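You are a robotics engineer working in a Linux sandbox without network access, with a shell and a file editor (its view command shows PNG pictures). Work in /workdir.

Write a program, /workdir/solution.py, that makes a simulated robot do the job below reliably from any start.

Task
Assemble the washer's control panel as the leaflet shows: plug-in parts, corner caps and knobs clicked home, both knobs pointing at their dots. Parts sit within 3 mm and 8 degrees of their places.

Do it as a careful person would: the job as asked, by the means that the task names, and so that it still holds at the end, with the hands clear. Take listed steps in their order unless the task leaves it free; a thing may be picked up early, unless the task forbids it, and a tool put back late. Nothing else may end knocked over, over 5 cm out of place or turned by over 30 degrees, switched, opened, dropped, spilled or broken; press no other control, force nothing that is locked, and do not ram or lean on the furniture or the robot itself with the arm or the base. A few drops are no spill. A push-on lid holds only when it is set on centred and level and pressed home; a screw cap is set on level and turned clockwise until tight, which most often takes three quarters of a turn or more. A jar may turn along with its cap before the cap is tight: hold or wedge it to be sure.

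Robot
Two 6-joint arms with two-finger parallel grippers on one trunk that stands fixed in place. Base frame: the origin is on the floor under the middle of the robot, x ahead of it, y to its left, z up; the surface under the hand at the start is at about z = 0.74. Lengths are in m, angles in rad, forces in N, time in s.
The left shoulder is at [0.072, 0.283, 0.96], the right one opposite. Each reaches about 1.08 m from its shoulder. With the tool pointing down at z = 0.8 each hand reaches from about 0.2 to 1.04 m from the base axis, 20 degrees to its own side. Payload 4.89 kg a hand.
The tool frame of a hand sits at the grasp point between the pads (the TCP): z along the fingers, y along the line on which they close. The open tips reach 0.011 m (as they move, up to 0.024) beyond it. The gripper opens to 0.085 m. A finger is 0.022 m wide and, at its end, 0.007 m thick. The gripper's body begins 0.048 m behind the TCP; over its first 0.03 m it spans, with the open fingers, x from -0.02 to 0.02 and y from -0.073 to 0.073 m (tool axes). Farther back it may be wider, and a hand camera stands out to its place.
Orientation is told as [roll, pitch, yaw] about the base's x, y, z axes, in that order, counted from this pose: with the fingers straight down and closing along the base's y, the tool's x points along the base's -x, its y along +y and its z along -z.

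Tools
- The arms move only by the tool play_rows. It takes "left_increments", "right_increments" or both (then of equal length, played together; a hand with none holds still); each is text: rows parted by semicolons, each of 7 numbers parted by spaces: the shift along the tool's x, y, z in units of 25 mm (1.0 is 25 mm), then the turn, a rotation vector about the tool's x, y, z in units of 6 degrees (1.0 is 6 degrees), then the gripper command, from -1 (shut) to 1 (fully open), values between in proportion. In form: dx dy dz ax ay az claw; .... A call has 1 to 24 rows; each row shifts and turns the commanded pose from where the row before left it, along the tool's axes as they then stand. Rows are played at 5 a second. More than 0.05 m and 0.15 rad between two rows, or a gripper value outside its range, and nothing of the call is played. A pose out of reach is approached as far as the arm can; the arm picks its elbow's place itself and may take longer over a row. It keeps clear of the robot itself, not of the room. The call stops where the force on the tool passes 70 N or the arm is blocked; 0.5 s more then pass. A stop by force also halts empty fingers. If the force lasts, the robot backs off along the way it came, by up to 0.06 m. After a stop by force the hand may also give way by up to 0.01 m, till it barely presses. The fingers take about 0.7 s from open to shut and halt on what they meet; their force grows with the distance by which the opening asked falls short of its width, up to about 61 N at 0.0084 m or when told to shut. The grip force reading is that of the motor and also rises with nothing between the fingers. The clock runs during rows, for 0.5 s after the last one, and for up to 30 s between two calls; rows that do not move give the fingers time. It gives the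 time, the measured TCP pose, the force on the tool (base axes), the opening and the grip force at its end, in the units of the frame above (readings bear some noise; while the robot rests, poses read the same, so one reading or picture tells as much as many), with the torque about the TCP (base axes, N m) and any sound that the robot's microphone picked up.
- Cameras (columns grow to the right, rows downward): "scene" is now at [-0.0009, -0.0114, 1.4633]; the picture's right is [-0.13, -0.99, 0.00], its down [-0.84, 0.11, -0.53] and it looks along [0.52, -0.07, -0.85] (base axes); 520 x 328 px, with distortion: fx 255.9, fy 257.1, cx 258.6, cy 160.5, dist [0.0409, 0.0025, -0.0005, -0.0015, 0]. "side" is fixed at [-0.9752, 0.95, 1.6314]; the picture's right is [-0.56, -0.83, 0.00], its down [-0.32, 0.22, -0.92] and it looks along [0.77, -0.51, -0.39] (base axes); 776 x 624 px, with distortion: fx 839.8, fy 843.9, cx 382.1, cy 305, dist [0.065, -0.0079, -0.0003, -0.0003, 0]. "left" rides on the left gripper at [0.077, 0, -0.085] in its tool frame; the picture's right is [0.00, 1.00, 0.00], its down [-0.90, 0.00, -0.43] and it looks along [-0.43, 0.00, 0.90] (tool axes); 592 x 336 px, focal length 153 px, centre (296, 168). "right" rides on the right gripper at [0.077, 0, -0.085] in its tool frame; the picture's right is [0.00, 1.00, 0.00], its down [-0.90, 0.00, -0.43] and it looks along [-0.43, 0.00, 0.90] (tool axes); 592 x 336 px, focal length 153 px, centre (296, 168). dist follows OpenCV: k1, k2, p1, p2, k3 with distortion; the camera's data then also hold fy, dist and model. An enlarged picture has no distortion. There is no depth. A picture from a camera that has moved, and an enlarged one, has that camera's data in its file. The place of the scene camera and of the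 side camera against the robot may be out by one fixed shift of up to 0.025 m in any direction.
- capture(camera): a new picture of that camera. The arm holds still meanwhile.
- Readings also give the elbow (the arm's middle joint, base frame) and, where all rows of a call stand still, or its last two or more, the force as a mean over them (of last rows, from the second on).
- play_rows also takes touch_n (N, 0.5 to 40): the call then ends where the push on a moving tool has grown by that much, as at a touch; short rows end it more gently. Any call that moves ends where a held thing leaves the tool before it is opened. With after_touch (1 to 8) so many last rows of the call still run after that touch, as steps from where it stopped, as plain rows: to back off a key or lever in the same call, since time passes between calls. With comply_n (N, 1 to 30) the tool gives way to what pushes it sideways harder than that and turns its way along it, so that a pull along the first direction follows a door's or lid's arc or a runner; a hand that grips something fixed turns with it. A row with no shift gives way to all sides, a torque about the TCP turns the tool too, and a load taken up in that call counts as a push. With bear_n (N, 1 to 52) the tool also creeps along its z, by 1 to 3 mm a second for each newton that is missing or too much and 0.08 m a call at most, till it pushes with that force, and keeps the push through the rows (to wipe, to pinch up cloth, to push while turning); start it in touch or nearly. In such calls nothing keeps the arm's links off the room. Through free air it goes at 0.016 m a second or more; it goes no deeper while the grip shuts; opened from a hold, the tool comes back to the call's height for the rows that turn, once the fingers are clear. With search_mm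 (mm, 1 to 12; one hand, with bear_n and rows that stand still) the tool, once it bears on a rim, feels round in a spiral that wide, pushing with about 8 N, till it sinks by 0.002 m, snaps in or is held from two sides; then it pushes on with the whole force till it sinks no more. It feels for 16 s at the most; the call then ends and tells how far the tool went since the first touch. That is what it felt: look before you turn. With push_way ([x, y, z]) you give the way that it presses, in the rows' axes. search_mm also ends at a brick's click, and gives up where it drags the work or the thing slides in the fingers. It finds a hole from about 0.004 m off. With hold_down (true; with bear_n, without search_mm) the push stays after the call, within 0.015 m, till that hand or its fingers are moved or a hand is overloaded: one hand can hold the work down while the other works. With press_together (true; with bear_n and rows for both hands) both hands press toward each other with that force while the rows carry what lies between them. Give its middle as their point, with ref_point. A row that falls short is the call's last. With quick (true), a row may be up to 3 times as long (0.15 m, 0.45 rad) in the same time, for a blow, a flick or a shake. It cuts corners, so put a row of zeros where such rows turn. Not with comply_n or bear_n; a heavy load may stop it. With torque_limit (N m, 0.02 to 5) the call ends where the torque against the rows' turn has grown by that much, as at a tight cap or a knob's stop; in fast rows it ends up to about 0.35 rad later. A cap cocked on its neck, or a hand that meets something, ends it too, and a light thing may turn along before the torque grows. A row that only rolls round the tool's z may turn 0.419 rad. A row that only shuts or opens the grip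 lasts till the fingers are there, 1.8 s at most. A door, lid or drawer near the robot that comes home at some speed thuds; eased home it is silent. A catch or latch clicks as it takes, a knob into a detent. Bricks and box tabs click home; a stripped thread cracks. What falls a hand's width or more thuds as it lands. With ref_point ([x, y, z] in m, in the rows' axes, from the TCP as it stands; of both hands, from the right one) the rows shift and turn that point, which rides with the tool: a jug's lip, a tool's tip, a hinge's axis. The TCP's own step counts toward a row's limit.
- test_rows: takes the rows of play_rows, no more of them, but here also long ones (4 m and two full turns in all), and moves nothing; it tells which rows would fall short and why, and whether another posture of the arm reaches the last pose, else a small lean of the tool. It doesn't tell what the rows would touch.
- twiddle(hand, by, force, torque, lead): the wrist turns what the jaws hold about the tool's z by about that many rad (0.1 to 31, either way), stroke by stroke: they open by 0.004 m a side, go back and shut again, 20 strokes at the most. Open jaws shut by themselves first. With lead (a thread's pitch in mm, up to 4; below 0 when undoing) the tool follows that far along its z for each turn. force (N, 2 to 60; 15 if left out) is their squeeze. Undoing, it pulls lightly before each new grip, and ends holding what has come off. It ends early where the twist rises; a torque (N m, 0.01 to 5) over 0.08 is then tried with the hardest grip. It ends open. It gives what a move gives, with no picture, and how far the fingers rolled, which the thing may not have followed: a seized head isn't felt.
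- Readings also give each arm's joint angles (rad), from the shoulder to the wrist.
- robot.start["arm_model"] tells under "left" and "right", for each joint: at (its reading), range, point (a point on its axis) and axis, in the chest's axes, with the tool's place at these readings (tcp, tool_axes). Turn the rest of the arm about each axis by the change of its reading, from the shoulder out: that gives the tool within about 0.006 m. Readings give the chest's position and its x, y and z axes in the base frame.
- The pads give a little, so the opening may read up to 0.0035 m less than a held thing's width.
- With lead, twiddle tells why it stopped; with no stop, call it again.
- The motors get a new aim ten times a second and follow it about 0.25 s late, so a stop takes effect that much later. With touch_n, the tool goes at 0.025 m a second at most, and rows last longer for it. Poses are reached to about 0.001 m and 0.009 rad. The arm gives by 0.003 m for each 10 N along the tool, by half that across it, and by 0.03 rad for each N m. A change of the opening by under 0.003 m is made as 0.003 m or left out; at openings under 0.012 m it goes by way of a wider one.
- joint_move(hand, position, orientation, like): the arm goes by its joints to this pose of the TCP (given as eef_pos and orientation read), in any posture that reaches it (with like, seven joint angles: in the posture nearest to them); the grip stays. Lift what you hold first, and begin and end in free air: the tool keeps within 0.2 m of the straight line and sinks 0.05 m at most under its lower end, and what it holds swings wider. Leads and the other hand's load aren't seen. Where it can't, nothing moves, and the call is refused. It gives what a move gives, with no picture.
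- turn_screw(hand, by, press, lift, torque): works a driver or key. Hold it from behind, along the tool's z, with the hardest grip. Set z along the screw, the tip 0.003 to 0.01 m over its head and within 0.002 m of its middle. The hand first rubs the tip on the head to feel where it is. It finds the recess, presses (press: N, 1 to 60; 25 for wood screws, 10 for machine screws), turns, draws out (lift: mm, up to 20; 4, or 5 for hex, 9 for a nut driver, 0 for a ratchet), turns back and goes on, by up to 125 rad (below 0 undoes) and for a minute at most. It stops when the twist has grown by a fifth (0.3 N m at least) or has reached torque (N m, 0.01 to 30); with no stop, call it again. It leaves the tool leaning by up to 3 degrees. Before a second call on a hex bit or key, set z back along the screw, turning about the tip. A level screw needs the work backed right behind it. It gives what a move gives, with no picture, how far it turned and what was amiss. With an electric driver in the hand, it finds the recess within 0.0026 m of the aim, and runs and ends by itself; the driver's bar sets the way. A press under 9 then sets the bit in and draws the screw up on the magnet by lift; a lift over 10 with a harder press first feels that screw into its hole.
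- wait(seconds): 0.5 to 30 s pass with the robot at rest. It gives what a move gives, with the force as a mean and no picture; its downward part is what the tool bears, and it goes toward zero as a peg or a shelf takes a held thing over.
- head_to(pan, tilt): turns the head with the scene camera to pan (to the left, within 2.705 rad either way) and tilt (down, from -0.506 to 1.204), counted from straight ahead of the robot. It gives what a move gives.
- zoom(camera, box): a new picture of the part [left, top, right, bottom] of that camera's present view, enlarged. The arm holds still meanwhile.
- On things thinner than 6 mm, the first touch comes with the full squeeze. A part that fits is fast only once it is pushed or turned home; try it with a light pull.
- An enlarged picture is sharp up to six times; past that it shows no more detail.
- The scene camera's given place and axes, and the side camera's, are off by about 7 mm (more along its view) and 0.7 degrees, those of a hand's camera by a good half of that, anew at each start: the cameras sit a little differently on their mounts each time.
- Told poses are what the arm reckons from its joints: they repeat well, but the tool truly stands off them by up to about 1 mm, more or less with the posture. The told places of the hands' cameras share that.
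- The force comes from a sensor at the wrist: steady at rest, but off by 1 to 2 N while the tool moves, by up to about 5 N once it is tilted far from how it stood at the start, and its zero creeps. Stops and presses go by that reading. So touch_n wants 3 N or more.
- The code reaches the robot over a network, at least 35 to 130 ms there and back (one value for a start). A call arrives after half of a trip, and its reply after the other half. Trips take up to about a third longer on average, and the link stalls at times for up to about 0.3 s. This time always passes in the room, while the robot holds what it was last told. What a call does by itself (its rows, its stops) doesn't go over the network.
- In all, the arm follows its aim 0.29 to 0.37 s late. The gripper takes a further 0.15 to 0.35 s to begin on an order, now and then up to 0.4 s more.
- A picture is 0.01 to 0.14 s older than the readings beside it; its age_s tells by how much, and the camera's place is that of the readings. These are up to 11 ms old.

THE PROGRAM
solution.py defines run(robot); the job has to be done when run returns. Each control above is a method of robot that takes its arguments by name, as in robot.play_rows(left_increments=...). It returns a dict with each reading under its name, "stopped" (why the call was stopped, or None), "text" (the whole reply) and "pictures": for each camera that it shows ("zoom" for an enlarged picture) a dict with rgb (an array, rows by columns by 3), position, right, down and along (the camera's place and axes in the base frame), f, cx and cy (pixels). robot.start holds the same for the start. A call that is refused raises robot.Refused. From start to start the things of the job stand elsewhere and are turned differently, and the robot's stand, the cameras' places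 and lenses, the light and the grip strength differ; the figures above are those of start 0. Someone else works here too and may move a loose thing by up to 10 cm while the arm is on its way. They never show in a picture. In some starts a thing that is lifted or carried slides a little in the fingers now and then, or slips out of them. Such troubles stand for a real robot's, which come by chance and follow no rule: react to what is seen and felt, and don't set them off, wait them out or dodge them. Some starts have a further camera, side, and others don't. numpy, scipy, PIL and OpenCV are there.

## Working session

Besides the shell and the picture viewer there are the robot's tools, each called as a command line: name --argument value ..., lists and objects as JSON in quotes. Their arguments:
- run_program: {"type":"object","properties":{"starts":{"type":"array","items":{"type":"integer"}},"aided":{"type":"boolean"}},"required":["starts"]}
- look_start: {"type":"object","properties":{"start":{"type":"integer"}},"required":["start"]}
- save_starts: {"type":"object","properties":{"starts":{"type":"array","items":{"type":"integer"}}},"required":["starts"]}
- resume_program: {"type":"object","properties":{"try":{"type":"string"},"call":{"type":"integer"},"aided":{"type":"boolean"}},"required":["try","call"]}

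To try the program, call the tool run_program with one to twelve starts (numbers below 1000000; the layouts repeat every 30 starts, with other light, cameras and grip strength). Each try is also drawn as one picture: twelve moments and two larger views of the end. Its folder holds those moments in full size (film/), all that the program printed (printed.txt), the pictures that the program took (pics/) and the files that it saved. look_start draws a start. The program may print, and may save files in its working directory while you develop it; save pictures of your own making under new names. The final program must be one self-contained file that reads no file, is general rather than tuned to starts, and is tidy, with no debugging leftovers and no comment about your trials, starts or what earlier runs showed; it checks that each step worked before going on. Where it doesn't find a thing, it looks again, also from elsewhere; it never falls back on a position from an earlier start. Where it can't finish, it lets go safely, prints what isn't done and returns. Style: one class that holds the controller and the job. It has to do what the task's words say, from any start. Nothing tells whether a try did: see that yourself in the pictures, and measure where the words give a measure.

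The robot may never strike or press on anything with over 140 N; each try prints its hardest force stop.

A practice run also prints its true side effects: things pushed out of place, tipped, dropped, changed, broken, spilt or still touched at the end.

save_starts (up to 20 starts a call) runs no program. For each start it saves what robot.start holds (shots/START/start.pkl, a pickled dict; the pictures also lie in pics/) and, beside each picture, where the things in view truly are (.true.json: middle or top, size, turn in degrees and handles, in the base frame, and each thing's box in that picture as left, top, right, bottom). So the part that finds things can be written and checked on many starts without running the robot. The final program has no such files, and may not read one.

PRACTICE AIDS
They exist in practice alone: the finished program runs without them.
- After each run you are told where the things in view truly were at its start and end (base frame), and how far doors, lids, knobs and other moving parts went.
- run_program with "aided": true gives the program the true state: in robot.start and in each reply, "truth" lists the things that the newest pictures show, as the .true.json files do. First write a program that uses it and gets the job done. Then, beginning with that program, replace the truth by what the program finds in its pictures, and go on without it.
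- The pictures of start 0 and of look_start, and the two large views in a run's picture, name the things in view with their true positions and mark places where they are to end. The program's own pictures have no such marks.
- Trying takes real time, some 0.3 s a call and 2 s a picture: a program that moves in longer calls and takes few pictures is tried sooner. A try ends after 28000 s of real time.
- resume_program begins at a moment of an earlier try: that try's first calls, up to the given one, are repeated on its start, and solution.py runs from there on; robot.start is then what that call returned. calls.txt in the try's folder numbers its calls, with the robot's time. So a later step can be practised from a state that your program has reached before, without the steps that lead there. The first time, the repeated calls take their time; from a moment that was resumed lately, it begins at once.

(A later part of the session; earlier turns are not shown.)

```bash
cd /workdir && cat src/p1_shapes.py src/p2_models.py src/p4_arm.py
```

```text
from itertools import product
from operator import attrgetter
from types import SimpleNamespace as Bag

import cv2
import numpy as np
from scipy import ndimage
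from scipy.spatial import cKDTree
from scipy.spatial.transform import Rotation

MM = 1e-3
UP = np.array([0.0, 0.0, 1.0])
TABLE_Z = 0.74

# ---------------------------------------------------------------- poses (4 x 4 matrices)


def pose(at=(0, 0, 0), turn=(0, 0, 0)):
    T = np.eye(4)
    T[:3, :3] = cv2.Rodrigues(np.array(turn, float))[0]
    T[:3, 3] = at
    return T


def shift(x=0.0, y=0.0, z=0.0):
    return pose((x, y, z))


def spin(axis, degrees):
    return pose(turn=np.eye(3)["xyz".index(axis)] * np.radians(degrees))


def inverse(T):
    return np.linalg.inv(T)


def apply(T, points):
    return np.asarray(points) @ T[:3, :3].T + T[:3, 3]


def turn_of(T):
    return Rotation.from_matrix(T[:3, :3]).as_rotvec()


def nudged(T, step):
    """T shifted by step[:3] and turned about its own origin by step[3:], both in the outer frame's axes."""
    out = pose(turn=step[3:]) @ T
    out[:3, 3] = T[:3, 3] + step[:3]
    return out


def swing(a, b):
    """The least turn that takes the direction a to b."""
    axis = np.cross(a, b)
    return pose(turn=unit(axis) * np.arctan2(np.linalg.norm(axis), a @ b))


def unit(v):
    return v / (np.linalg.norm(v, axis=-1, keepdims=True) + 1e-12)


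# ---------------------------------------------------------------- solids (sizes given in mm)

PAINT = {
    "table": (101, 75, 50), "cream": (185, 165, 100), "pcb": (32, 70, 36), "black": (42, 40, 37),
    "slate": (60, 57, 54), "yellow": (185, 150, 32), "orange": (190, 93, 31), "blue": (48, 80, 140),
    "red": (160, 42, 32), "green": (48, 110, 53), "white": (195, 188, 168), "grey": (112, 110, 104),
    "steel": (135, 130, 118), "navy": (58, 62, 98), "violet": (50, 55, 110), "finger": (36, 32, 28),
}


def solid(lower, upper, paint, holes=(), smooth=False):
    """A convex solid between two like polygons, less the solids in holes."""
    lower, upper = lower * MM, upper * MM
    sides = unit(np.cross(np.roll(lower, -1, 0) - lower, upper - lower))
    normals = np.vstack([sides, -UP, UP])
    offsets = np.r_[(sides * lower).sum(1), -lower[0, 2], upper[0, 2]]
    corners = np.vstack([lower, upper])
    middle = corners.mean(0)
    return Bag(lower=lower, upper=upper, normals=normals, offsets=offsets, middle=middle, holes=holes, smooth=smooth,
               radius=np.linalg.norm(corners - middle, axis=1).max(), colour=np.array(PAINT[paint], float))


def block(x, y, z0, z1, size, paint, top=None, holes=()):
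    square = np.array([[-1, -1], [1, -1], [1, 1], [-1, 1]]) / 2
    rings = [np.c_[square * s + (x, y), np.full(4, z)] for s, z in ((size, z0), (size if top is None else top, z1))]
    return solid(*rings, paint, holes)


def rod(x, y, z0, z1, width, paint, top=None, holes=()):
    angles = np.arange(24) * np.pi / 12
    circle = np.c_[np.cos(angles), np.sin(angles)] * 0.503
    rings = [np.c_[circle * w + (x, y), np.full(24, z)] for w, z in ((width, z0), (top or width, z1))]
    return solid(*rings, paint, holes, smooth=True)


def bounds(model):
    corners = np.vstack([ring for body in model for ring in (body.lower, body.upper)])
    return np.array([corners.min(0), corners.max(0)])


def skin(body, spacing):
    """Points all over the top and the sides of a solid."""
    counts, points = (np.ptp(bounds([body]), axis=0) / spacing).astype(int) + 2, []
    for level, ring in enumerate(np.linspace(body.upper, body.lower, counts[2])):
        if body.smooth:
            points += [ring, ring.mean(0)] if level == 0 else [ring[::2]]
        else:
            grid = np.linspace(*np.linspace(ring[[0, 3]], ring[[1, 2]], counts[0]).transpose(1, 0, 2), counts[1])
            points += list(grid) if level == 0 else [grid[0], grid[-1], grid[:, 0], grid[:, -1]]
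    points = np.vstack(points)
    for hole in body.holes:
        points = np.vstack([points, skin(hole, spacing)])
        points = points[(points @ hole.normals[:-2].T > hole.offsets[:-2] - 1e-6).any(1) | (points[:, 2] < hole.lower[0, 2])]
    return points


def cloud(model, spacing=5 * MM):
    return np.vstack([skin(body, spacing) for body in model])


# ---------------------------------------------------------------- the panel
# Each thing's origin is the middle of its foot. The board's x runs along it, its y towards the display.

CORNERS = [(x, y) for y in (38, -38) for x in (-136, 136)]
SWITCHES = [((i - 2.5) * 36, -30) for i in range(6)]
SHAFTS = [(-100, 22), (100, 22)]
PCB_Z, DIGIT_PITCH = 12.3, 15


def socket(x, y, size, paint):
    outer, inner = np.add(size, 5), np.add(size, 1)
    return [block(x, y, PCB_Z, 18.8, outer, paint, holes=[block(x, y, PCB_Z, 18.8, inner, paint)]),
            block(x, y, PCB_Z, PCB_Z + 0.2, inner, "slate")]


def board_model():
    model = [block(0, 0, 0, 17, (300, 104), "cream", holes=[block(0, 0, 11, 17, (294, 98), "cream")]),
             block(0, 0, 11, PCB_Z, (282, 86), "pcb"),
             rod(122, -6, PCB_Z, 18.4, 23.6, "grey", holes=[rod(122, -6, PCB_Z, 18.4, 19.2, "grey")])]
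    model += socket(-122, -6, (17, 20), "yellow") + socket(62, 24, (20, 17), "orange")
    model += socket(-62, 24, (20, 17), "blue") + socket(80, -4, (22, 11), "red") + socket(0, 28, (54, 24), "black")
    model += [rod(x, -5, PCB_Z, 20.6, 7.6, "violet") for x in (-40, 30, 42)]
    for x, y in CORNERS:
        model += [rod(x, y, 11, 40, 15, "cream"), rod(x, y, 40, 54.5, 7.6, "cream"),
                  rod(x, y, 54.5, 57, 7.6, "cream", 4.4)]
    for x, y in SHAFTS:
        model += [block(x, y, PCB_Z, 23.4, (16, 16), "steel"), rod(x, y, 23.4, 44.2, 11, "grey"),
                  rod(x, y, 44.2, 52, 6.4, "steel"), rod(x, y, 52, 55.5, 6.4, "steel", 4)]
    for (x, y), paint in zip(SWITCHES, ["red", *["white"] * 4, "green"]):
        model += [block(x, y, PCB_Z, 18, (12, 12), "black"), rod(x, y, 18, 31, 6, paint),
                  rod(x, y, 31, 33, 6, paint, 3.7)]
    return model


def fascia_model():
    holes = [block(0, 28, 0, 4, (57, 27), "navy")]
    for places, width in ((CORNERS, 9), (SWITCHES, 18.4), (SHAFTS, 13.5)):
        holes += [rod(x, y, 0, 4, width, "navy") for x, y in places]
    return [block(0, 0, 0, 4, (300, 104), "navy", holes=holes), block(0, 0, 4, 18.2, (89.6, 12), "cream"),
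            block(0, 0, 18.2, 20, (89.6, 12), "cream", (86, 8.4)),
            *[rod(x, 44.5, 4, 4.1, 5.6, "white") for x, _ in SHAFTS]]


def kind(name, paint, size, model, bite, seats, turns=12, mouth=6.5, marks=None, clicks=True):
    """A sort of part. The fingers take it bite deep, and it looks alike in so many turns about its axis. It meets its
    seats on the board mouth above where it ends. marks are the light and the dark points that tell its top."""
    return Bag(name=name, paint=paint, size=np.array(size) * MM, round=size[0] == size[1], model=model,
               cloud=cloud(model), radius=np.ptp(bounds(model), axis=0).max() / 2, bite=bite * MM, mouth=mouth * MM,
               clicks=clicks, turns=[spin("z", 360 * i / turns) for i in range(turns)],
               marks=marks and [np.array([(x, y, size[2]) for x in xs for y in ys]) * MM for xs, ys in marks],
               seats=[shift(x * MM, y * MM, z * MM) @ spin("z", turn) for x, y, z, turn in seats])


def plug_in(name, paint, size, label, bite, x, y, turn=0):
    foot, height = np.array(size[:2]), size[2]
    model = [block(0, 0, 0, 2, foot - 2.4, paint, foot), block(0, 0, 2, height, foot, paint)]
    if label:
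        model.append(block(0, 0, height, height + 0.1, label, "white"))
        marks = [((-4, -2, 0, 2, 4), (-1.5, 0, 1.5)), ((-8.3, 8.3), (-1.5, 0, 1.5))]
    else:
        digits = (-DIGIT_PITCH, 0, DIGIT_PITCH)
        bars = [(x + side, y, (1.4, 5.6)) for x in digits for side in (-4, 4) for y in (-3.5, 3.5)]
        bars += [(x, y, (6.2, 1.4)) for x in digits for y in (-7, 0, 7)]
        model += [block(*place, height, height + 0.1, bar, "steel") for *place, bar in bars]
        marks = [((-19, -11, -4, 4, 11, 19), (-4, -3, 3, 4)), ((-15, -7.5, 0, 7.5, 15), (-4, -3, 3, 4))]
    return kind(name, paint, size, model, bite, [(x, y, PCB_Z, turn)], turns=2, marks=marks)


def button(name, paint, places):
    model = [rod(0, 0, 0, 3, 21, paint, holes=[rod(0, 0, 0, 3, 6.6, paint)]), rod(0, 0, 3, 31, 16, paint), rod(0, 0, 31, 33, 16, paint, 12.5)]
    return kind(name, paint, (16, 16, 33), model, 14, [(x, y, 18, 0) for x, y in places], mouth=15, clicks=False)


def fixture(model, paint, spacing):
    return Bag(model=model, paint=paint, cloud=cloud(model, spacing))


BOARD = fixture(board_model(), "pcb", 5 * MM)
LEAFLET = fixture([block(0, 140, 0, 255, (421, 280), "white", (421, 2))], "white", 15 * MM)
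BACKDROP = cloud([block(0, 0, 0, 600, (1, 1800), "white")], 40 * MM)
FASCIA = kind("fascia", "navy", (90, 12, 20), fascia_model(), 12, [(0, 0, 40, 0)], turns=1, mouth=17, clicks=False)
BUZZER = [rod(0, 0, 0, 17.8, 18, "black"), rod(0, 0, 17.8, 19, 18, "black", 16.3), rod(0, 0, 19, 19.1, 4, "grey")]
CAP = [rod(0, 0, 0, 14, 16, "grey"), rod(0, 0, 14, 16, 16, "grey", 12.7)]
DIAL = [rod(0, 0, 0, 16, 31, "white"), rod(0, 0, 16, 18, 31, "white", 27), block(0, 7.8, 18, 18.1, (2.7, 11.7), "red")]
KNOB = kind("knob", "white", (31, 31, 18), DIAL, 13, [(x, y, 44.2, 0) for x, y in SHAFTS], turns=1, mouth=11.3,
            marks=[((-4, 4), (5, 8, 11)), ((0,), (5, 8, 11))])
DISPLAY = plug_in("display", "black", (54, 24, 31), None, 16, 0, 28)
STEPS = [  # as the leaflet has them
    [plug_in("yellow relay", "yellow", (20, 17, 22), (12, 10.5), 12, -122, -6, 90),
     plug_in("orange relay", "orange", (20, 17, 22), (12, 10.5), 12, 62, 24),
     plug_in("blue relay", "blue", (20, 17, 22), (12, 10.5), 12, -62, 24)],
    [kind("buzzer", "black", (18, 18, 19), BUZZER, 10, [(122, -6, PCB_Z, 0)],
          marks=[((-0.5, 0.5), (-0.5, 0.5)), ((-4, 4), (-4, 4))]),
     plug_in("fuse", "red", (22, 11, 22), (13.2, 6.6), 12, 80, -4),
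     DISPLAY],
    [button("red button", "red", SWITCHES[:1]),
     button("white button", "white", SWITCHES[1:5]),
     button("green button", "green", SWITCHES[5:])],
    [FASCIA],
    [kind("corner cap", "grey", (16, 16, 16), CAP, 11, [(x, y, 44, 0) for x, y in CORNERS], mouth=13)],
    [KNOB],
]
KINDS = [part for step in STEPS for part in step]


def middle_of(part, T):
    return apply(T, (0, 0, part.size[2] / 2))


def resting(part, T, spot):
    """The part turned as T is, lying on the table with its middle over the spot."""
    T = shift(*(np.r_[spot[:2], 0] - middle_of(part, T))) @ T
    return shift(z=TABLE_Z - apply(T, part.cloud)[:, 2].min()) @ T


def settled(part, T):
    """The part turned the least way onto one of its sides."""
    x, y, z = T[:3, :3].T
    sides = [z, -z, unit(UP - z * z[2])] if part.round else [z, -z, x, -x, y, -y]
    return swing(max(sides, key=lambda side: side[2]), UP) @ T


def offset(part, T, goal):
    """How far a part at T is from the goal: sideways and upwards in metres, and turned in degrees."""
    error = inverse(goal) @ T
    turns = [spin("z", np.degrees(turn_of(error)[2]))] if len(part.turns) == 12 else part.turns
    angle = min(np.linalg.norm(turn_of(inverse(turn) @ error)) for turn in turns)
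    return np.linalg.norm(error[:2, 3]), error[2, 3], np.degrees(angle)


# ---------------------------------------------------------------- the arms and the room they take

UPPER_ARM, FOREARM, SIDESTEP, WRIST, HAND, LINK_RADIUS = 0.425, 0.392, 0.134, 0.1, 0.242, 0.05
DOWN = np.diag([-1.0, 1.0, -1.0, 1.0])
LENS = np.array([[0, -0.9029, -0.4299, 0.077], [1, 0, 0, 0], [0, -0.4299, 0.9029, -0.085], [0, 0, 0, 1]])
FRAME, FOCAL = np.array([592.0, 336.0]), 152.8
FULL_WIDTH, SLACK = 0.0852, 0.009
WIDE_SEARCH = dict(rows=(-0.3, -0.05, 0.2), columns=(-0.55, -0.18, 0.18, 0.55))


def tip_reach(width):
    """How far the fingertips stand beyond the TCP at this opening."""
    return np.sqrt(0.0575 ** 2 - (width / 2 - 0.0057) ** 2) - 0.0329


def hand_boxes(width):
    """The gripper as boxes in the tool frame: (low corner, high corner) for each."""
    h, t = width / 2 / MM, tip_reach(width) / MM
    finger = np.array([[-11, h, t - 37.5, 11, h + 7.5, t], [-7.5, h + 7.5, t - 37.5, 7.5, h + 13.5, t - 6],
                       [-20, h, t - 60, 20, min(h + 33, 73), t - 35]])
    other = finger[:, [0, 4, 2, 3, 1, 5]] * (1, -1, 1, 1, -1, 1)
    body = [[-21, -73, -90, 21, 73, -42], [-38, -45, -145, 38, 45, -88], [30, -16, -135, 107, 16, -85],
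            [-59, -17, -131, -30, 17, -82]]
    return np.vstack([finger, other, body]).reshape(-1, 2, 3) * MM


def lowest(boxes, T):
    """The height of the lowest corner of boxes that ride with T."""
    return T[2, 3] + (boxes * T[2, :3]).min(1).sum(1).min()


def finger_model(width):
    return [block(*box.mean(0)[:2], *box[:, 2], (box[1] - box[0])[:2], "finger") for box in hand_boxes(width)[:6] / MM]


def wrist_of(base, at, way):
    """For a tool at this place that points this way: the wrist's middle, the arm's heading, the way to the first
    wrist joint's side, and the way from that joint out to the wrist's middle."""
    wrist = at - HAND * way
    dx, dy = (wrist - base)[:2]
    pan = np.arctan2(dy, dx) + np.sign(base[1]) * np.arcsin(min(SIDESTEP / np.hypot(dx, dy), 1.0))
    ahead, left = np.array([np.cos(pan), np.sin(pan), 0.0]), np.array([-np.sin(pan), np.cos(pan), 0.0])
    return wrist, ahead, left * np.sign(base[1]), unit(np.cross(way, left))


def roll_of(base, T):
    """The angle of the last joint."""
    outward = wrist_of(base, T[:3, 3], T[:3, 2])[3]
    return np.arctan2(outward @ T[:3, 1], -outward @ T[:3, 0])


def tool_pose(base, at, way, roll):
    T, outward = pose(at), wrist_of(base, at, way)[3]
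    T[:3, :3] = np.c_[-outward, np.cross(outward, way), way]
    return T @ pose(turn=(0, 0, roll))


def links(base, T):
    """The forearm and the wrist as pairs of end points, or None where the arm cannot take this pose."""
    way = T[:3, 2]
    wrist, ahead, side, outward = wrist_of(base, T[:3, 3], way)
    joint = wrist - WRIST * outward
    out, up = (joint - base) @ ahead, (joint - base)[2]
    length = np.hypot(out, up)
    if out < 0.1 or np.hypot(out, max(up, 0.0)) < 0.168 or length > UPPER_ARM + FOREARM - 0.008:
        return None
    if abs(way @ side) > 0.9 or abs(roll_of(base, T)) > 2.98:
        return None
    lift = np.arctan2(up, out) + np.arccos((UPPER_ARM ** 2 + length ** 2 - FOREARM ** 2) / (2 * UPPER_ARM * length))
    chain = [base + UPPER_ARM * (np.cos(lift) * ahead + np.sin(lift) * UP), joint + SIDESTEP * side, joint, wrist,
             wrist + 0.1 * way]
    return np.array([chain[:-1], chain[1:]]).transpose(1, 0, 2)


def between(base, A, B, stride=0.045):
    """Tool poses from A (left out) to B, close enough for rows; the last joint never passes through its stop."""
    rolls = roll_of(base, A), roll_of(base, B)
    count = max(1, int(np.ceil(np.linalg.norm(B[:3, 3] - A[:3, 3]) / stride)))
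    while True:
        poses = [tool_pose(base, A[:3, 3] * (1 - s) + B[:3, 3] * s, unit(A[:3, 2] * (1 - s) + B[:3, 2] * s),
                           rolls[0] * (1 - s) + rolls[1] * s) for s in np.arange(1, count + 1) / count]
        cosine = min(np.trace(P[:3, :3].T @ Q[:3, :3]) / 2 - 0.5 for P, Q in zip([A] + poses, poses))
        turn = np.arccos(min(cosine, 1.0))
        if turn < 0.145 or count > 200:
            return poses
        count = int(count * turn / 0.14) + 1


def clearance(T, boxes, points, most=0.02):
    """The gap between boxes that ride with T and the points; below zero for a clash."""
    local = (points - T[:3, 3]) @ T[:3, :3]
    local = local[((local > boxes[:, 0].min(0) - most) & (local < boxes[:, 1].max(0) + most)).all(1)][:, None]
    outside = np.maximum(boxes[:, 0] - local, local - boxes[:, 1])
    return (np.linalg.norm(np.maximum(outside, 0), axis=2) + np.minimum(outside.max(2), 0)).min(initial=most)


def room(base, T, boxes, points):
    """The gap that the gripper's boxes and the arm keep to the points; below zero for a clash or out of reach."""
    chain = links(base, T)
    if chain is None or lowest(boxes, T) < TABLE_Z + 2 * MM:
        return -1.0
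    x, y, z = np.vstack([chain[:, 1], T[:3, 3]]).T
    trunk, stand, other_arm = x < 0.12, (x < 0.22) & (z < 0.885), y * np.sign(base[1]) < 0.064 - 0.8 * x
    if (trunk | other_arm).any() or stand[:-1].any():
        return -1.0
    gap = chain[..., 2].min() - LINK_RADIUS - TABLE_Z
    high = points[points[:, 2] > chain[..., 2].min() - LINK_RADIUS - 0.03]
    if len(high):
        run, to = chain[:, 1] - chain[:, 0], high[:, None] - chain[:, 0]
        along = np.clip((to * run).sum(2) / (run * run).sum(1), 0, 1)
        gap = min(gap, np.linalg.norm(to - along[..., None] * run, axis=2).min() - LINK_RADIUS)
    return min(gap, clearance(T, boxes, points))


def grasps(part, T):
    """Ways to take a part that rests at T: plumb, leaning, or at a slant that lets the hand tip it a quarter turn
    towards upright. Each has the tool's pose, the width between the fingers and how the part is turned afterwards."""
    level = T[:3, 0] if abs(T[2, 0]) < 0.5 else T[:3, 2]
    spot = shift(*middle_of(part, T)[:2], TABLE_Z) @ spin("z", np.degrees(np.arctan2(level[1], level[0])))
    spot = T if T[2, 2] > 0.5 else spot
    drum = part.round and abs(T[2, 2]) > 0.5
    found = []
    for heading in range(0, 360, 30 if drum else 90):
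        F = spot @ spin("z", heading)
        length, width, height = part.size if drum else np.abs(F[:3, :3].T @ T[:3, :3]).round() @ part.size
        if width > 0.06 or (part.round and abs(F[:3, 1] @ T[:3, 2]) > 0.5):
            continue
        ways = [("plumb", 0, 0), ("leaning", 30, 0), ("leaning", 30, 180)]
        if T[2, 2] < -0.5 or F[:3, 0] @ T[:3, 2] > 0.5:
            ways += [("tipping", 55, 0), ("tipping", 48, 0), ("tipping", 35, 180)]
        for style, slant, roll in ways:
            floor, back = 0.011 * np.sin(np.radians(slant)) + 3 * MM, 0.011 * np.cos(np.radians(slant)) + 3 * MM
            tip, after = shift(z=max(floor, height - part.bite)), T
            if style == "tipping":
                tip = shift(max(back - length / 2, -3 * MM), 0, max(floor, height / 2 - 3 * MM))
                after = F @ spin("y", -90) @ inverse(F) @ T
            tool = F @ tip @ spin("y", slant) @ DOWN @ spin("z", roll) @ shift(z=-tip_reach(width))
            found.append(Bag(style=style, tool=tool, way=-spot[:3, 2], width=width, slack=SLACK, margin=1.5 * MM,
                             cost=width / 50, after=settled(part, after)))
    return found


def odd_grasps(part, T, points, bases, random):
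    """Ways to take a part that lies anyhow among the points: a swarm of guesses closes in on those where the pads
    meet it from opposite sides, well within their edges, the fingers have room and the wrist is within reach."""
    middle, own = middle_of(part, T), apply(T, cloud(part.model, max(1.5 * MM, part.radius / 30)))
    floor = own[:, 2].min() + 2 * MM
    points = points[(np.linalg.norm(points - middle, axis=1) < 0.075) & (points[:, 2] > floor)]

    def judge(R, tips):
        x, y, z = np.float32(np.moveaxis((own - tips[:, None]) @ R, 2, 0))
        beyond = np.maximum(np.abs(x) - 11 * MM, z) + 1.5 * MM
        high, low = np.where(beyond < 2.5 * MM, [y, -y], -0.05).max(2)
        width, tips = high + low, tips + R[..., 1] * (high - low)[:, None] / 2
        bulge = np.where(beyond < 5 * MM, [y, -y], -0.05) - 0.2 * np.maximum(beyond, 0)
        weight = np.exp((bulge - bulge.max(2, keepdims=True)) / (0.3 * MM))
        beyond, x, z = ((weight * value).sum(2) / weight.sum(2) for value in (beyond, x, z))  # at the two contacts
        hold, skew = -beyond.max(0), np.hypot(x[0] - x[1], z[0] - z[1]) - 0.1 * width
        squares = (R[..., 1] @ T[:3, :3]) ** 2
        askew = np.sqrt(np.minimum(1 - squares.max(1), squares[:, 2] if part.round else 1).clip(0))
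        cost = np.maximum(skew, 0) + (np.abs(width - 0.035) - 0.027).clip(0) + (1 + R[:, 2, 2] + askew / 2) * 4 * MM
        reach = np.min([np.linalg.norm((tips - HAND * R[..., 2] - base)[:, :2], axis=1) for base in bases], axis=0)
        cost += 0.2 * (np.abs(reach - 0.58) - 0.27).clip(0)
        x, y, z = np.float32(np.moveaxis((points - tips[:, None]) @ R, 2, 0))
        x, y = np.abs(x), np.abs(y) - np.float32(width[:, None] / 2)
        gap = tips[:, 2] - floor - np.abs(R[:, 2, 0]) * 0.011 - np.abs(R[:, 2, 1]) * (width / 2 + 0.01)
        for side, back, front in hand_boxes(0.0)[:3, 1] - (0, 0, tip_reach(0.0)):
            outside = np.maximum(np.maximum(x - side, z - front), np.maximum(y - back - 1.5 * MM, -y))
            gap = np.minimum(gap, outside.min(1, initial=1.0))
        return gap.clip(max=3.5 * MM) + np.minimum(3 * hold, 0.7 * hold).clip(max=2 * MM) - cost, gap, width, tips

    found = []
    for _ in range(3):
        turns = Rotation.from_euler("xyz", random.normal((np.pi, 0, 0), (0.25, 0.35, 9), (1500, 3)))
        best = swarm(lambda R, tips, _: judge(R, tips)[0], turns, random.normal(middle, part.size.max() / 4, (1500, 3)),
                     0.012, np.geomspace(2 * MM, 0.3 * MM, 11), random)[:40:8]
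        for F, merit, gap, width, F[:3, 3] in zip(best, *judge(best[:, :3, :3], best[:, :3, 3])):
            found += [Bag(style="odd", tool=F @ spin("z", roll) @ shift(z=-tip_reach(width)), way=F[:3, 2], width=width,
                          slack=np.clip(gap + 1.5 * MM, 3 * MM, SLACK), margin=-MM, cost=-3 * merit, after=settled(part, T))
                      for roll in (0, 180)]
    return found
```

```bash
cd /workdir && cat src/p5_control.py dev/drops.py dev/hooks.py
```

```text
class PanelAssembler:
    """Assembles the control panel, by the hand cameras and the wrist's force."""

    def __init__(self, robot):
        self.robot, self.now = robot, robot.start
        chest = np.array(self.now["chest position"])
        self.base = {hand: chest + self.now["arm_model"][hand]["point"][0] for hand in ("left", "right")}
        self.aim = {hand: self.tool(hand) for hand in self.base}
        self.opening = {hand: FULL_WIDTH for hand in self.base}
        self.mount = {hand: np.eye(4) for hand in self.base}
        self.offsets = {hand: [] for hand in self.base}  # of the cameras' told places against the arms' readings
        self.cruise = TABLE_Z + 0.27  # the height that all of a travelling hand stays above
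        self.board = self.leaflet = self.fascia = None  # poses; the fascia's while it lies on the table
        self.seated, self.loose = [], []  # the parts in their seats, and the blobs on the table
        self.awkward = []  # where parts lay that no arm could take
        self.ground = None  # the outline round the things as they first lay, where the table is known to be
        self.portraits = {}  # pictures of the board and the fascia as they should be, by the plate's paint
        self.active, self.load, self.clicked, self.bumps = "right", None, False, 0
        self.latest = self.haven = None  # the latest move, and the pose on the table to which its part may go back
        self.random = np.random.default_rng(0)

    # ------------------------------------------------------------ moving

    def tool(self, hand):
        T = pose(self.now[hand + "_eef_pos"])
        T[:3, :3] = Rotation.from_euler("xyz", self.now[hand + "_orientation"]).as_matrix()
        return T @ DOWN

    def play(self, hand, poses, **options):
        """Lead the tool through the poses; gives why it stopped early, or None."""
        claw = 2 * self.opening[hand] / FULL_WIDTH - 1
        for first in range(0, len(poses), 24):
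            rows, aim = [], self.aim[hand]
            for T in poses[first:first + 24]:
                step, aim = inverse(aim) @ T, T
                row = (*step[:3, 3] / 0.025, *turn_of(step) / np.radians(6), claw)
                rows.append(" ".join(f"{value:.6f}" for value in row))
            self.now, self.aim[hand] = self.robot.play_rows(**{hand + "_increments": ";".join(rows)}, **options), aim
            self.clicked |= "snap" in self.now.get("heard", "")
            if self.now.get('heard') or self.now['stopped']: log('    ~', self.now.get('heard'), (self.now['stopped'] or '').replace('the force on the tool changed by as much as was asked; the commanded pose now lies on the row\'s line, as far along as the tool got', 'TOUCH'))  #dev
            stopped, load = self.now["stopped"] or "", self.load
            if stopped:
                self.aim[hand] = self.tool(hand)
            if load and ("left the tool" in stopped or self.now[load.hand + "_grip_width"] < load.kind.size.min() / 2):
                self.load = None
                raise RuntimeError("it slipped out of the fingers")
            if stopped:
                return stopped
        return None

    def move(self, hand, *stations):
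        """Go through free air from station to station, and make sure of the last one."""
        for _ in range(3):
            legs = zip((self.aim[hand], *stations), stations)
            poses = [T for A, B in legs for T in between(self.base[hand], A, B)]
            stopped = self.play(hand, poses + poses[-1:])
            there, stations = self.tool(hand), stations[-1:]
            miss, twist = np.abs(there - poses[-1])[:3, 3].max(), np.linalg.norm(turn_of(inverse(there) @ poses[-1]))
            if not stopped and miss < 1.5 * MM and twist < 0.015:
                return
            self.aim[hand] = there
            if stopped:
                self.bumps, self.cruise = self.bumps + 1, self.cruise + 0.02
            if stopped or miss > 0.02:
                break
        if stopped or miss > 3 * MM or twist > 0.04:
            raise RuntimeError(f"the {hand} arm did not get there ({stopped or 'it fell short'})")

    def trim(self, hand, T, goal):
        """Step what rides with the tool from T to the goal, by the arm's smallest steps; says whether it was there."""
        steps = np.repeat([MM, np.radians(0.5)], 3)
        error = np.r_[goal[:3, 3] - T[:3, 3], turn_of(goal @ inverse(T))] / steps
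        count = np.where(np.abs(error) < (0.58, 0.58, 1.5, 1.0, 1.0, 0.8), 0.0, error.round())
        if count.any():
            poses = between(self.base[hand], self.aim[hand], nudged(self.aim[hand], count * steps))
            if self.play(hand, poses + poses[-1:]):
                raise RuntimeError(f"the {hand} arm was stopped ({self.now['stopped']})")
        return not count.any()

    def lower(self, hand, depth, force=4.0, stride=4 * MM, way=-UP):
        """Sink by this much at most, until the push has grown by force; says whether it has."""
        start, count = self.aim[hand], int(np.ceil(depth / stride))
        stopped = self.play(hand, [shift(*way * depth * (i + 1) / count) @ start for i in range(count)], touch_n=force)
        if stopped or "out of reach" in self.now["text"]:
            self.aim[hand] = shift(*way * ((self.tool(hand) - start)[:3, 3] @ way)) @ start
        return bool(stopped)

    def outfit(self, hand, load):
        """The boxes of a gripper and of what it holds."""
        if not load or load.hand != hand:
            return hand_boxes(self.opening[hand])
        corners = apply(load.held, load.kind.cloud)
        return np.vstack([hand_boxes(load.width), [[corners.min(0), corners.max(0)]]])

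    def route(self, hand, goal, start=None, load=None):
        """Stations that lead up, across and down to the goal clear of everything, or None."""
        base, boxes, points = self.base[hand], self.outfit(hand, load or self.load), self.obstacles()
        start = self.aim[hand] if start is None else start

        def lifted(T):
            return shift(z=max(0.0, height - lowest(boxes, T))) @ T

        for height, bend in product(self.cruise + np.array([0.0, 0.04, 0.1, 0.17, 0.24]), (0.0, -0.1, 0.1, -0.2)):
            A, B = lifted(start), lifted(goal)
            path = between(base, A, B, 0.042)
            if bend:
                M = shift(bend) @ path[len(path) // 2]
                path = between(base, A, M, 0.042) + between(base, M, B, 0.042)
            if all(room(base, lifted(T), boxes, points) > 0.01 for T in path):
                return [A, *map(lifted, path), goal]
        return None

    def travel(self, hand, goal):
        self.park("left" if hand == "right" else "right")
        self.active = hand
        stations = self.route(hand, goal)
        if not stations:
            raise RuntimeError(f"the {hand} arm has no clear way")
        self.move(hand, *stations)

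    def park(self, hand):
        base = self.base[hand]
        rest = tool_pose(base, np.array([0.36, base[1] * 1.55, TABLE_Z + 0.33]), -UP, 0.0)
        if np.linalg.norm(self.aim[hand][:3, 3] - rest[:3, 3]) > 0.02:
            self.move(hand, *self.route(hand, rest) or [rest])

    def grip(self, hand, width):
        self.opening[hand] = min(width, FULL_WIDTH)
        self.play(hand, [self.aim[hand]] * 2)
        return self.now[hand + "_grip_width"]

    # ------------------------------------------------------------ looking

    def look(self, hand, point=None, radius=0.02):
        """An enlarged picture round a point or, without one, of all that the fingers leave free."""
        box = np.array([127.0, 0.0, 465.0, 192.0])
        if point is not None:
            x, y, depth = apply(inverse(self.tool(hand) @ LENS @ self.mount[hand]), point)
            half = FRAME / 2 * np.clip(2 * FOCAL * radius / depth / FRAME[1], 1 / 6, 0.9)
            middle = np.clip(FRAME / 2 + FOCAL * np.array([x, y]) / depth, half, FRAME - half)
            box = np.r_[middle - half, middle + half]
        shot = self.robot.zoom(camera=hand, box=[float(edge) for edge in box])["pictures"]["zoom"]
        told, rgb = pose(shot["position"]), shot["rgb"].astype(np.float32)
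        told[:3, :3] = Rotation.from_matrix(np.c_[shot["right"], shot["down"], shot["along"]]).as_matrix()
        self.offsets[hand].append((told @ inverse(LENS) - self.tool(hand))[:3, 3])
        told = shift(*-np.mean(self.offsets[hand], axis=0)) @ told
        tool = told @ inverse(LENS)
        return Bag(hand=hand, camera=told @ self.mount[hand], tool=tool, f=shot["f"], size=np.array(rgb.shape[1::-1]),
                   centre=np.array([shot["cx"], shot["cy"]]) - 0.5, rgb=rgb, smooth=cv2.GaussianBlur(rgb, (0, 0), 0.8),
                   fingers=(finger_model(self.now[hand + "_grip_width"]), tool))

    def stand_over(self, hand, point, distance, headings, angles=(10, 25), lean=0):
        """Bring the camera to where it sees the point from this far; of the headings the first that will do."""
        base, boxes, points = self.base[hand], self.outfit(hand, self.load), self.obstacles()
        for heading in headings:
            for angle in np.radians(angles):
                sight = LENS[:3, 3] + distance * np.array([-np.sin(angle), 0, np.cos(angle)])
                T = shift(*point) @ spin("z", heading) @ spin("y", lean) @ DOWN @ shift(*-sight)
                if room(base, T, boxes, points) > 0.015 and self.route(hand, T):
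                    self.travel(hand, T)
                    return True
        return False

    def scene(self):
        """The models of the things whose poses are known."""
        placed = [(BOARD, self.board), (LEAFLET, self.leaflet), (FASCIA, self.fascia)]
        placed += [(done.kind, self.board @ done.seat) for done in self.seated]
        return [(thing, T) for thing, T in placed if T is not None]

    def models(self, but=None):
        return [(thing.model, T) for thing, T in self.scene() if thing is not but]

    def obstacles(self):
        points = [np.zeros((1, 3))] + [apply(T, thing.cloud) for thing, T in self.scene()]
        if self.leaflet is not None:
            points.append(BACKDROP + (self.leaflet[0, 3] + 0.22, 0, TABLE_Z))
        return np.vstack(points + [blob.cloud for blob in self.loose])

    def hands_for(self, place):
        """Both hands, the one better placed for it first."""
        def strain(hand):
            away = np.linalg.norm((place - self.base[hand])[:2])
            return away + 10 * max(0.34 - away, 0.0) - 0.1 * (hand == self.active)
        return sorted(self.base, key=strain)

    def overlook(self, place, height=0.42):
        """Bring a camera over the place, looking away from the robot as that shows no glare; gives its hand."""
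        for headings in ((0, -30, 30), (-60, 60, -100, 100)):
            for lean, angles in ((0, (12, 22)), (25, (12, 22)), (-25, (-13, -3, 6))):
                for hand in self.hands_for(place):
                    if self.stand_over(hand, place, height, headings, angles, lean):
                        return hand
        return None

    def face(self):
        """What shows of the panel from above: the thing and its pose on the board."""
        return (BOARD, np.eye(4)) if self.vacant(FASCIA) else (FASCIA, FASCIA.seats[0])

    def vacant(self, part):
        return [seat for seat in part.seats if all(np.abs(done.seat - seat)[:3, 3].max() > MM for done in self.seated)]

    def find_board(self):
        thing, seat = self.face()
        places = [(0.52, 0.0), (0.78, 0.0), (0.35, 0.0), (0.55, -0.3), (0.55, 0.3)]
        for place in places if self.board is None else [self.board[:2, 3], *places]:
            hand = self.overlook(np.r_[place, TABLE_Z], 0.45)
            found = hand and find_plate(self.look(hand), thing, TABLE_Z + seat[2, 3])
            if found and found.share > 0.4:
                self.board = found.pose @ inverse(seat)
                return
        if self.board is None:
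            raise RuntimeError("the control board was not found")

    def find_leaflet(self):
        for beyond, aside in ((0.15, 0.0), (0.22, -0.15), (0.22, 0.15)):
            place = self.board[:3, 3] + (beyond, aside, 0)
            hand = self.overlook(place, 0.47)
            found = hand and find_leaflet(self.look(hand), place + (0.05, 0, 0))
            if found and found.share > 0.55 and found.count > 45:
                self.leaflet, self.cruise = found.pose, TABLE_Z + 0.08
                return
        self.cruise = TABLE_Z + 0.08

    def calibrate(self, hand):
        """Learn how the camera sits on its mount, from views of the board from all sides."""
        sightings = []
        for heading, lean in ((-150, 0), (-75, 0), (0, -20), (75, 0), (150, 0)):
            if self.stand_over(hand, self.board[:3, 3], 0.26, (heading, heading + 20, heading - 20), lean=lean):
                view = self.look(hand)
                guess = sweep(view, BOARD.model, [self.board @ spin("z", a) for a in (-2, 0, 2)], radius=0.02)[0][1]
                found = fit([view], BOARD.model, guess, leeway=(0.01,) * 3 + (0.02,) * 3, reaches=(6, 4, 3))
                if found.share > 0.35:
                    sightings.append((view, found.pose))
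        if len(sightings) < 3:
            raise RuntimeError(f"the {hand} camera did not see the board well")
        for scale in (20.0, 1.5, 1.0):
            sets = [match(outline(view, BOARD.model, T), T, 3) for view, T in sightings]

            def residuals(x):
                board, change = nudged(self.board, x[:6]), pose(x[6:9], x[9:])
                return np.concatenate([misses(edges, board, edges.view.camera @ change) for edges in sets])

            x = solve(residuals, np.concatenate([edges.weight for edges in sets]), FLAT + (0.01,) * 6, scale)
            self.board, change = nudged(self.board, x[:6]), pose(x[6:9], x[9:])
            self.mount[hand] = self.mount[hand] @ change
            for view, _ in sightings:
                view.camera = view.camera @ change
            sightings = [(view, self.board) for view, _ in sightings]

    def scan(self, hand):
        """Bring what is known of the loose things up to date, as far as the camera sees from here."""
        view = self.look(hand)
        if self.fascia is None and self.vacant(FASCIA):
            found = find_plate(view, FASCIA)
            self.fascia = found.pose if found.share > 0.55 else None
        seen, in_view = blobs(view, [view.fingers, *self.models()])
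        self.loose = seen + [old for old in self.loose if not in_view(old.place)
                             and all(np.linalg.norm(old.place - new.place) > 0.015 for new in seen)]

    def lookouts(self, rows=(-0.2, 0.08), columns=(-0.37, 0.0, 0.37)):
        """Places round the board that between them show the table, in a good order."""
        order = 1 if self.active == "right" else -1
        return [self.board[:3, 3] + (beyond, aside, 0) for index, aside in enumerate(columns[::order])
                for beyond in rows[::(-1) ** index]]

    def survey(self, places):
        for place in places:
            hand = self.overlook(place)
            if hand:
                self.scan(hand)

    def portrait(self, hand, thing, T):
        """A picture of the board or the fascia, with the plate's pose as it shows there."""
        view = self.look(hand, T[:3, 3], 0.11)
        found = refit(view, thing.model, T, self.models(but=thing))
        view.plate, view.stand = found.pose if found.share > 0.3 else T, inverse(T) @ self.aim[hand]
        return view

    def portray(self, thing, T):
        """Pictures of the board or the fascia from three sides."""
        views = []
        for hand in sorted(self.base, key=lambda hand: hand != self.active):
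            self.opening[hand], side = FULL_WIDTH, 0.11 * np.sign(self.aim[hand][1, 3] - T[1, 3] + 1e-6)
            for aside in ((0, side, 0), (0.09, 0, 0), (0, -side, 0), (-0.06, 0, 0)):
                if len(views) < 3 and any(self.stand_over(hand, T[:3, 3] + aside, 0.25, (0, -30, 30), (12, 24, 33), lean)
                                          for lean in (0, 25)):
                    views.append(self.portrait(hand, thing, T))
            if len(views) > 1:
                break
        return views

# ---- deliberate drops, to practise the recoveries
_play, _pick, _point = PanelAssembler.play, PanelAssembler.pick, PanelAssembler.point
_dice = np.random.default_rng(int(time.time() * 1e6) % 2 ** 31)
_fuse = [None]
_dropped = {}
CHANCE = {'fascia': 0.9, 'knob': 0.4, 'corner cap': 0.25, 'white button': 0.2, 'display': 0.3, 'buzzer': 0.4}
def _pick2(self, move):
    _fuse[0] = None
    _pick(self, move)
    name = move.kind.name
    if move.seat is not None and _dice.random() < CHANCE.get(name, 0.15) * (name not in _dropped or name in ('corner cap', 'white button')):
        _fuse[0] = int(_dice.integers(2, 26))
def _play2(self, hand, poses, **options):
    if self.load and self.load.hand == hand and _fuse[0] is not None and not options:
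        if _fuse[0] < len(poses):
            k, _fuse[0] = _fuse[0], None
            move = self.load
            if k: _play(self, hand, poses[:k])
            self.load = None; _dropped[move.kind.name] = 1
            log('DROP', move.kind.name, show(self.tool(hand) @ move.held), 'on board', show(inverse(self.board) @ self.tool(hand) @ move.held))
            self.opening[hand] = move.width + 0.01
            _play(self, hand, (poses[k:k + 2] + poses[-1:])[:2])
            self.opening[hand] = 0.0
            raise RuntimeError("it slipped out of the fingers")
        _fuse[0] -= len(poses) if len(poses) > 3 else 3
        _fuse[0] = max(_fuse[0], 0)
    return _play(self, hand, poses, **options)
def _point2(self):
    _fuse[0] = None
    if _dice.random() < 0.5:
        a = _dice.choice([-1, 1]) * _dice.uniform(4, 25); log('TWIST', a)
        self.move(self.load.hand, self.over_seat() @ spin('z', a) @ inverse(self.over_seat()) @ self.aim[self.load.hand])
    _point(self)
PanelAssembler.play, PanelAssembler.pick, PanelAssembler.point = _play2, _pick2, _point2


# ---- development hooks (never part of the final program)
import pickle, sys, time, traceback
_look = PanelAssembler.look
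_count = [0]
_calls = [0]
_job = [None]
class _Counting:
    def __init__(self, robot): self._r = robot
    def __getattr__(self, name):
        f = getattr(self._r, name)
        if name in ('start', 'Refused'): return f
        def call(*a, **k):
            _calls[0] += 1
            r = f(*a, **k)
            j = _job[0]
            if name == 'play_rows' and j is not None:
                hand = 'left' if 'left_increments' in k else 'right'
                with open('motion.txt', 'a') as o:
                    A = j.aim[hand] @ DOWN  # (aim before the call)
                    print(_calls[0], r['clock'], hand, *np.round(A[:3, 3], 5), *np.round(Rotation.from_matrix(A[:3, :3]).as_euler('xyz'), 4), *r[hand + '_eef_pos'], *r[hand + '_orientation'],
                          *r[hand + '_contact_force'], r[hand + '_grip_width'], int(bool(r['stopped'])), file=o)
            return r
        return call
def _named(x):
    if isinstance(x, Bag) and 'kind' in vars(x): return Bag(**{**vars(x), 'kind': x.kind.name})
    if isinstance(x, list): return [_named(y) for y in x]
    return x
def _unnamed(x):
    if isinstance(x, Bag) and 'kind' in vars(x): return Bag(**{**vars(x), 'kind': next(k for k in KINDS if k.name == x.kind)})
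    if isinstance(x, list): return [_unnamed(y) for y in x]
    return x
def restore(robot, folder, n):
    """The job as it stood at view n of an earlier try."""
    job = PanelAssembler.__new__(PanelAssembler)
    d = pickle.load(open('/workdir/runs/%s/v%03d.pkl' % (folder, n), 'rb'))
    vars(job).update({k: _unnamed(v) for k, v in d['state'].items()})
    def old(n, plate, stand):
        d = pickle.load(open('/workdir/runs/%s/v%03d.pkl' % (folder, n), 'rb')); rgb = d['rgb'].astype(np.float32)
        return Bag(n=n, plate=plate, stand=stand, hand=d['hand'], camera=d['camera'], tool=d['tool'], f=d['f'], centre=d['centre'], rgb=rgb,
                   smooth=cv2.GaussianBlur(rgb, (0, 0), 0.8), size=np.array(rgb.shape[1::-1]), fingers=(finger_model(d['width']), d['tool']))
    job.portraits = {k: [old(*v) for v in vs] for k, vs in job.portraits.items()}
    if job.load: job.latest = job.load
    job.robot = _Counting(robot); _job[0] = job; _calls[0] = d['call']; _count[0] = n + 1
    return job
def _saving_look(self, hand, *a, **k):
    view = _look(self, hand, *a, **k)
    view.n = _count[0]
    caller = '/'.join(f.name for f in traceback.extract_stack()[-4:-1])
    state = {k: _named(v) for k, v in vars(self).items() if k not in ('robot', 'portraits')}
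    state['portraits'] = {k: [(v.n, v.plate, v.stand) for v in vs] for k, vs in self.portraits.items()}
    state['now'] = {k: v for k, v in self.now.items() if k != 'pictures'}
    pickle.dump(dict(rgb=view.rgb.astype(np.uint8), camera=view.camera, tool=view.tool, f=view.f, centre=view.centre, hand=hand,
                     width=self.now[hand + '_grip_width'], tag=caller, board=self.board, leaflet=self.leaflet, clock=self.now['clock'],
                     load=self.load and (self.load.kind.name, self.load.held), seated=[(p.kind.name, p.seat) for p in self.seated],
                     state=state, call=_calls[0]),
                open('v%03d.pkl' % _count[0], 'wb'))
    _count[0] += 1
    return view
PanelAssembler.look = _saving_look
def show(T):
    return '%s %s' % (np.round(T[:3, 3] * 1000, 1), np.round(np.degrees(turn_of(T)), 1))
_init = PanelAssembler.__init__
def _init2(self, robot):
    _job[0] = self; _init(self, _Counting(robot))
PanelAssembler.__init__ = _init2
def log(*a):
    with open('log.txt', 'a') as f: print('%6.1f c%d' % (_job[0].now['clock'], _calls[0]), *a, file=f)
```

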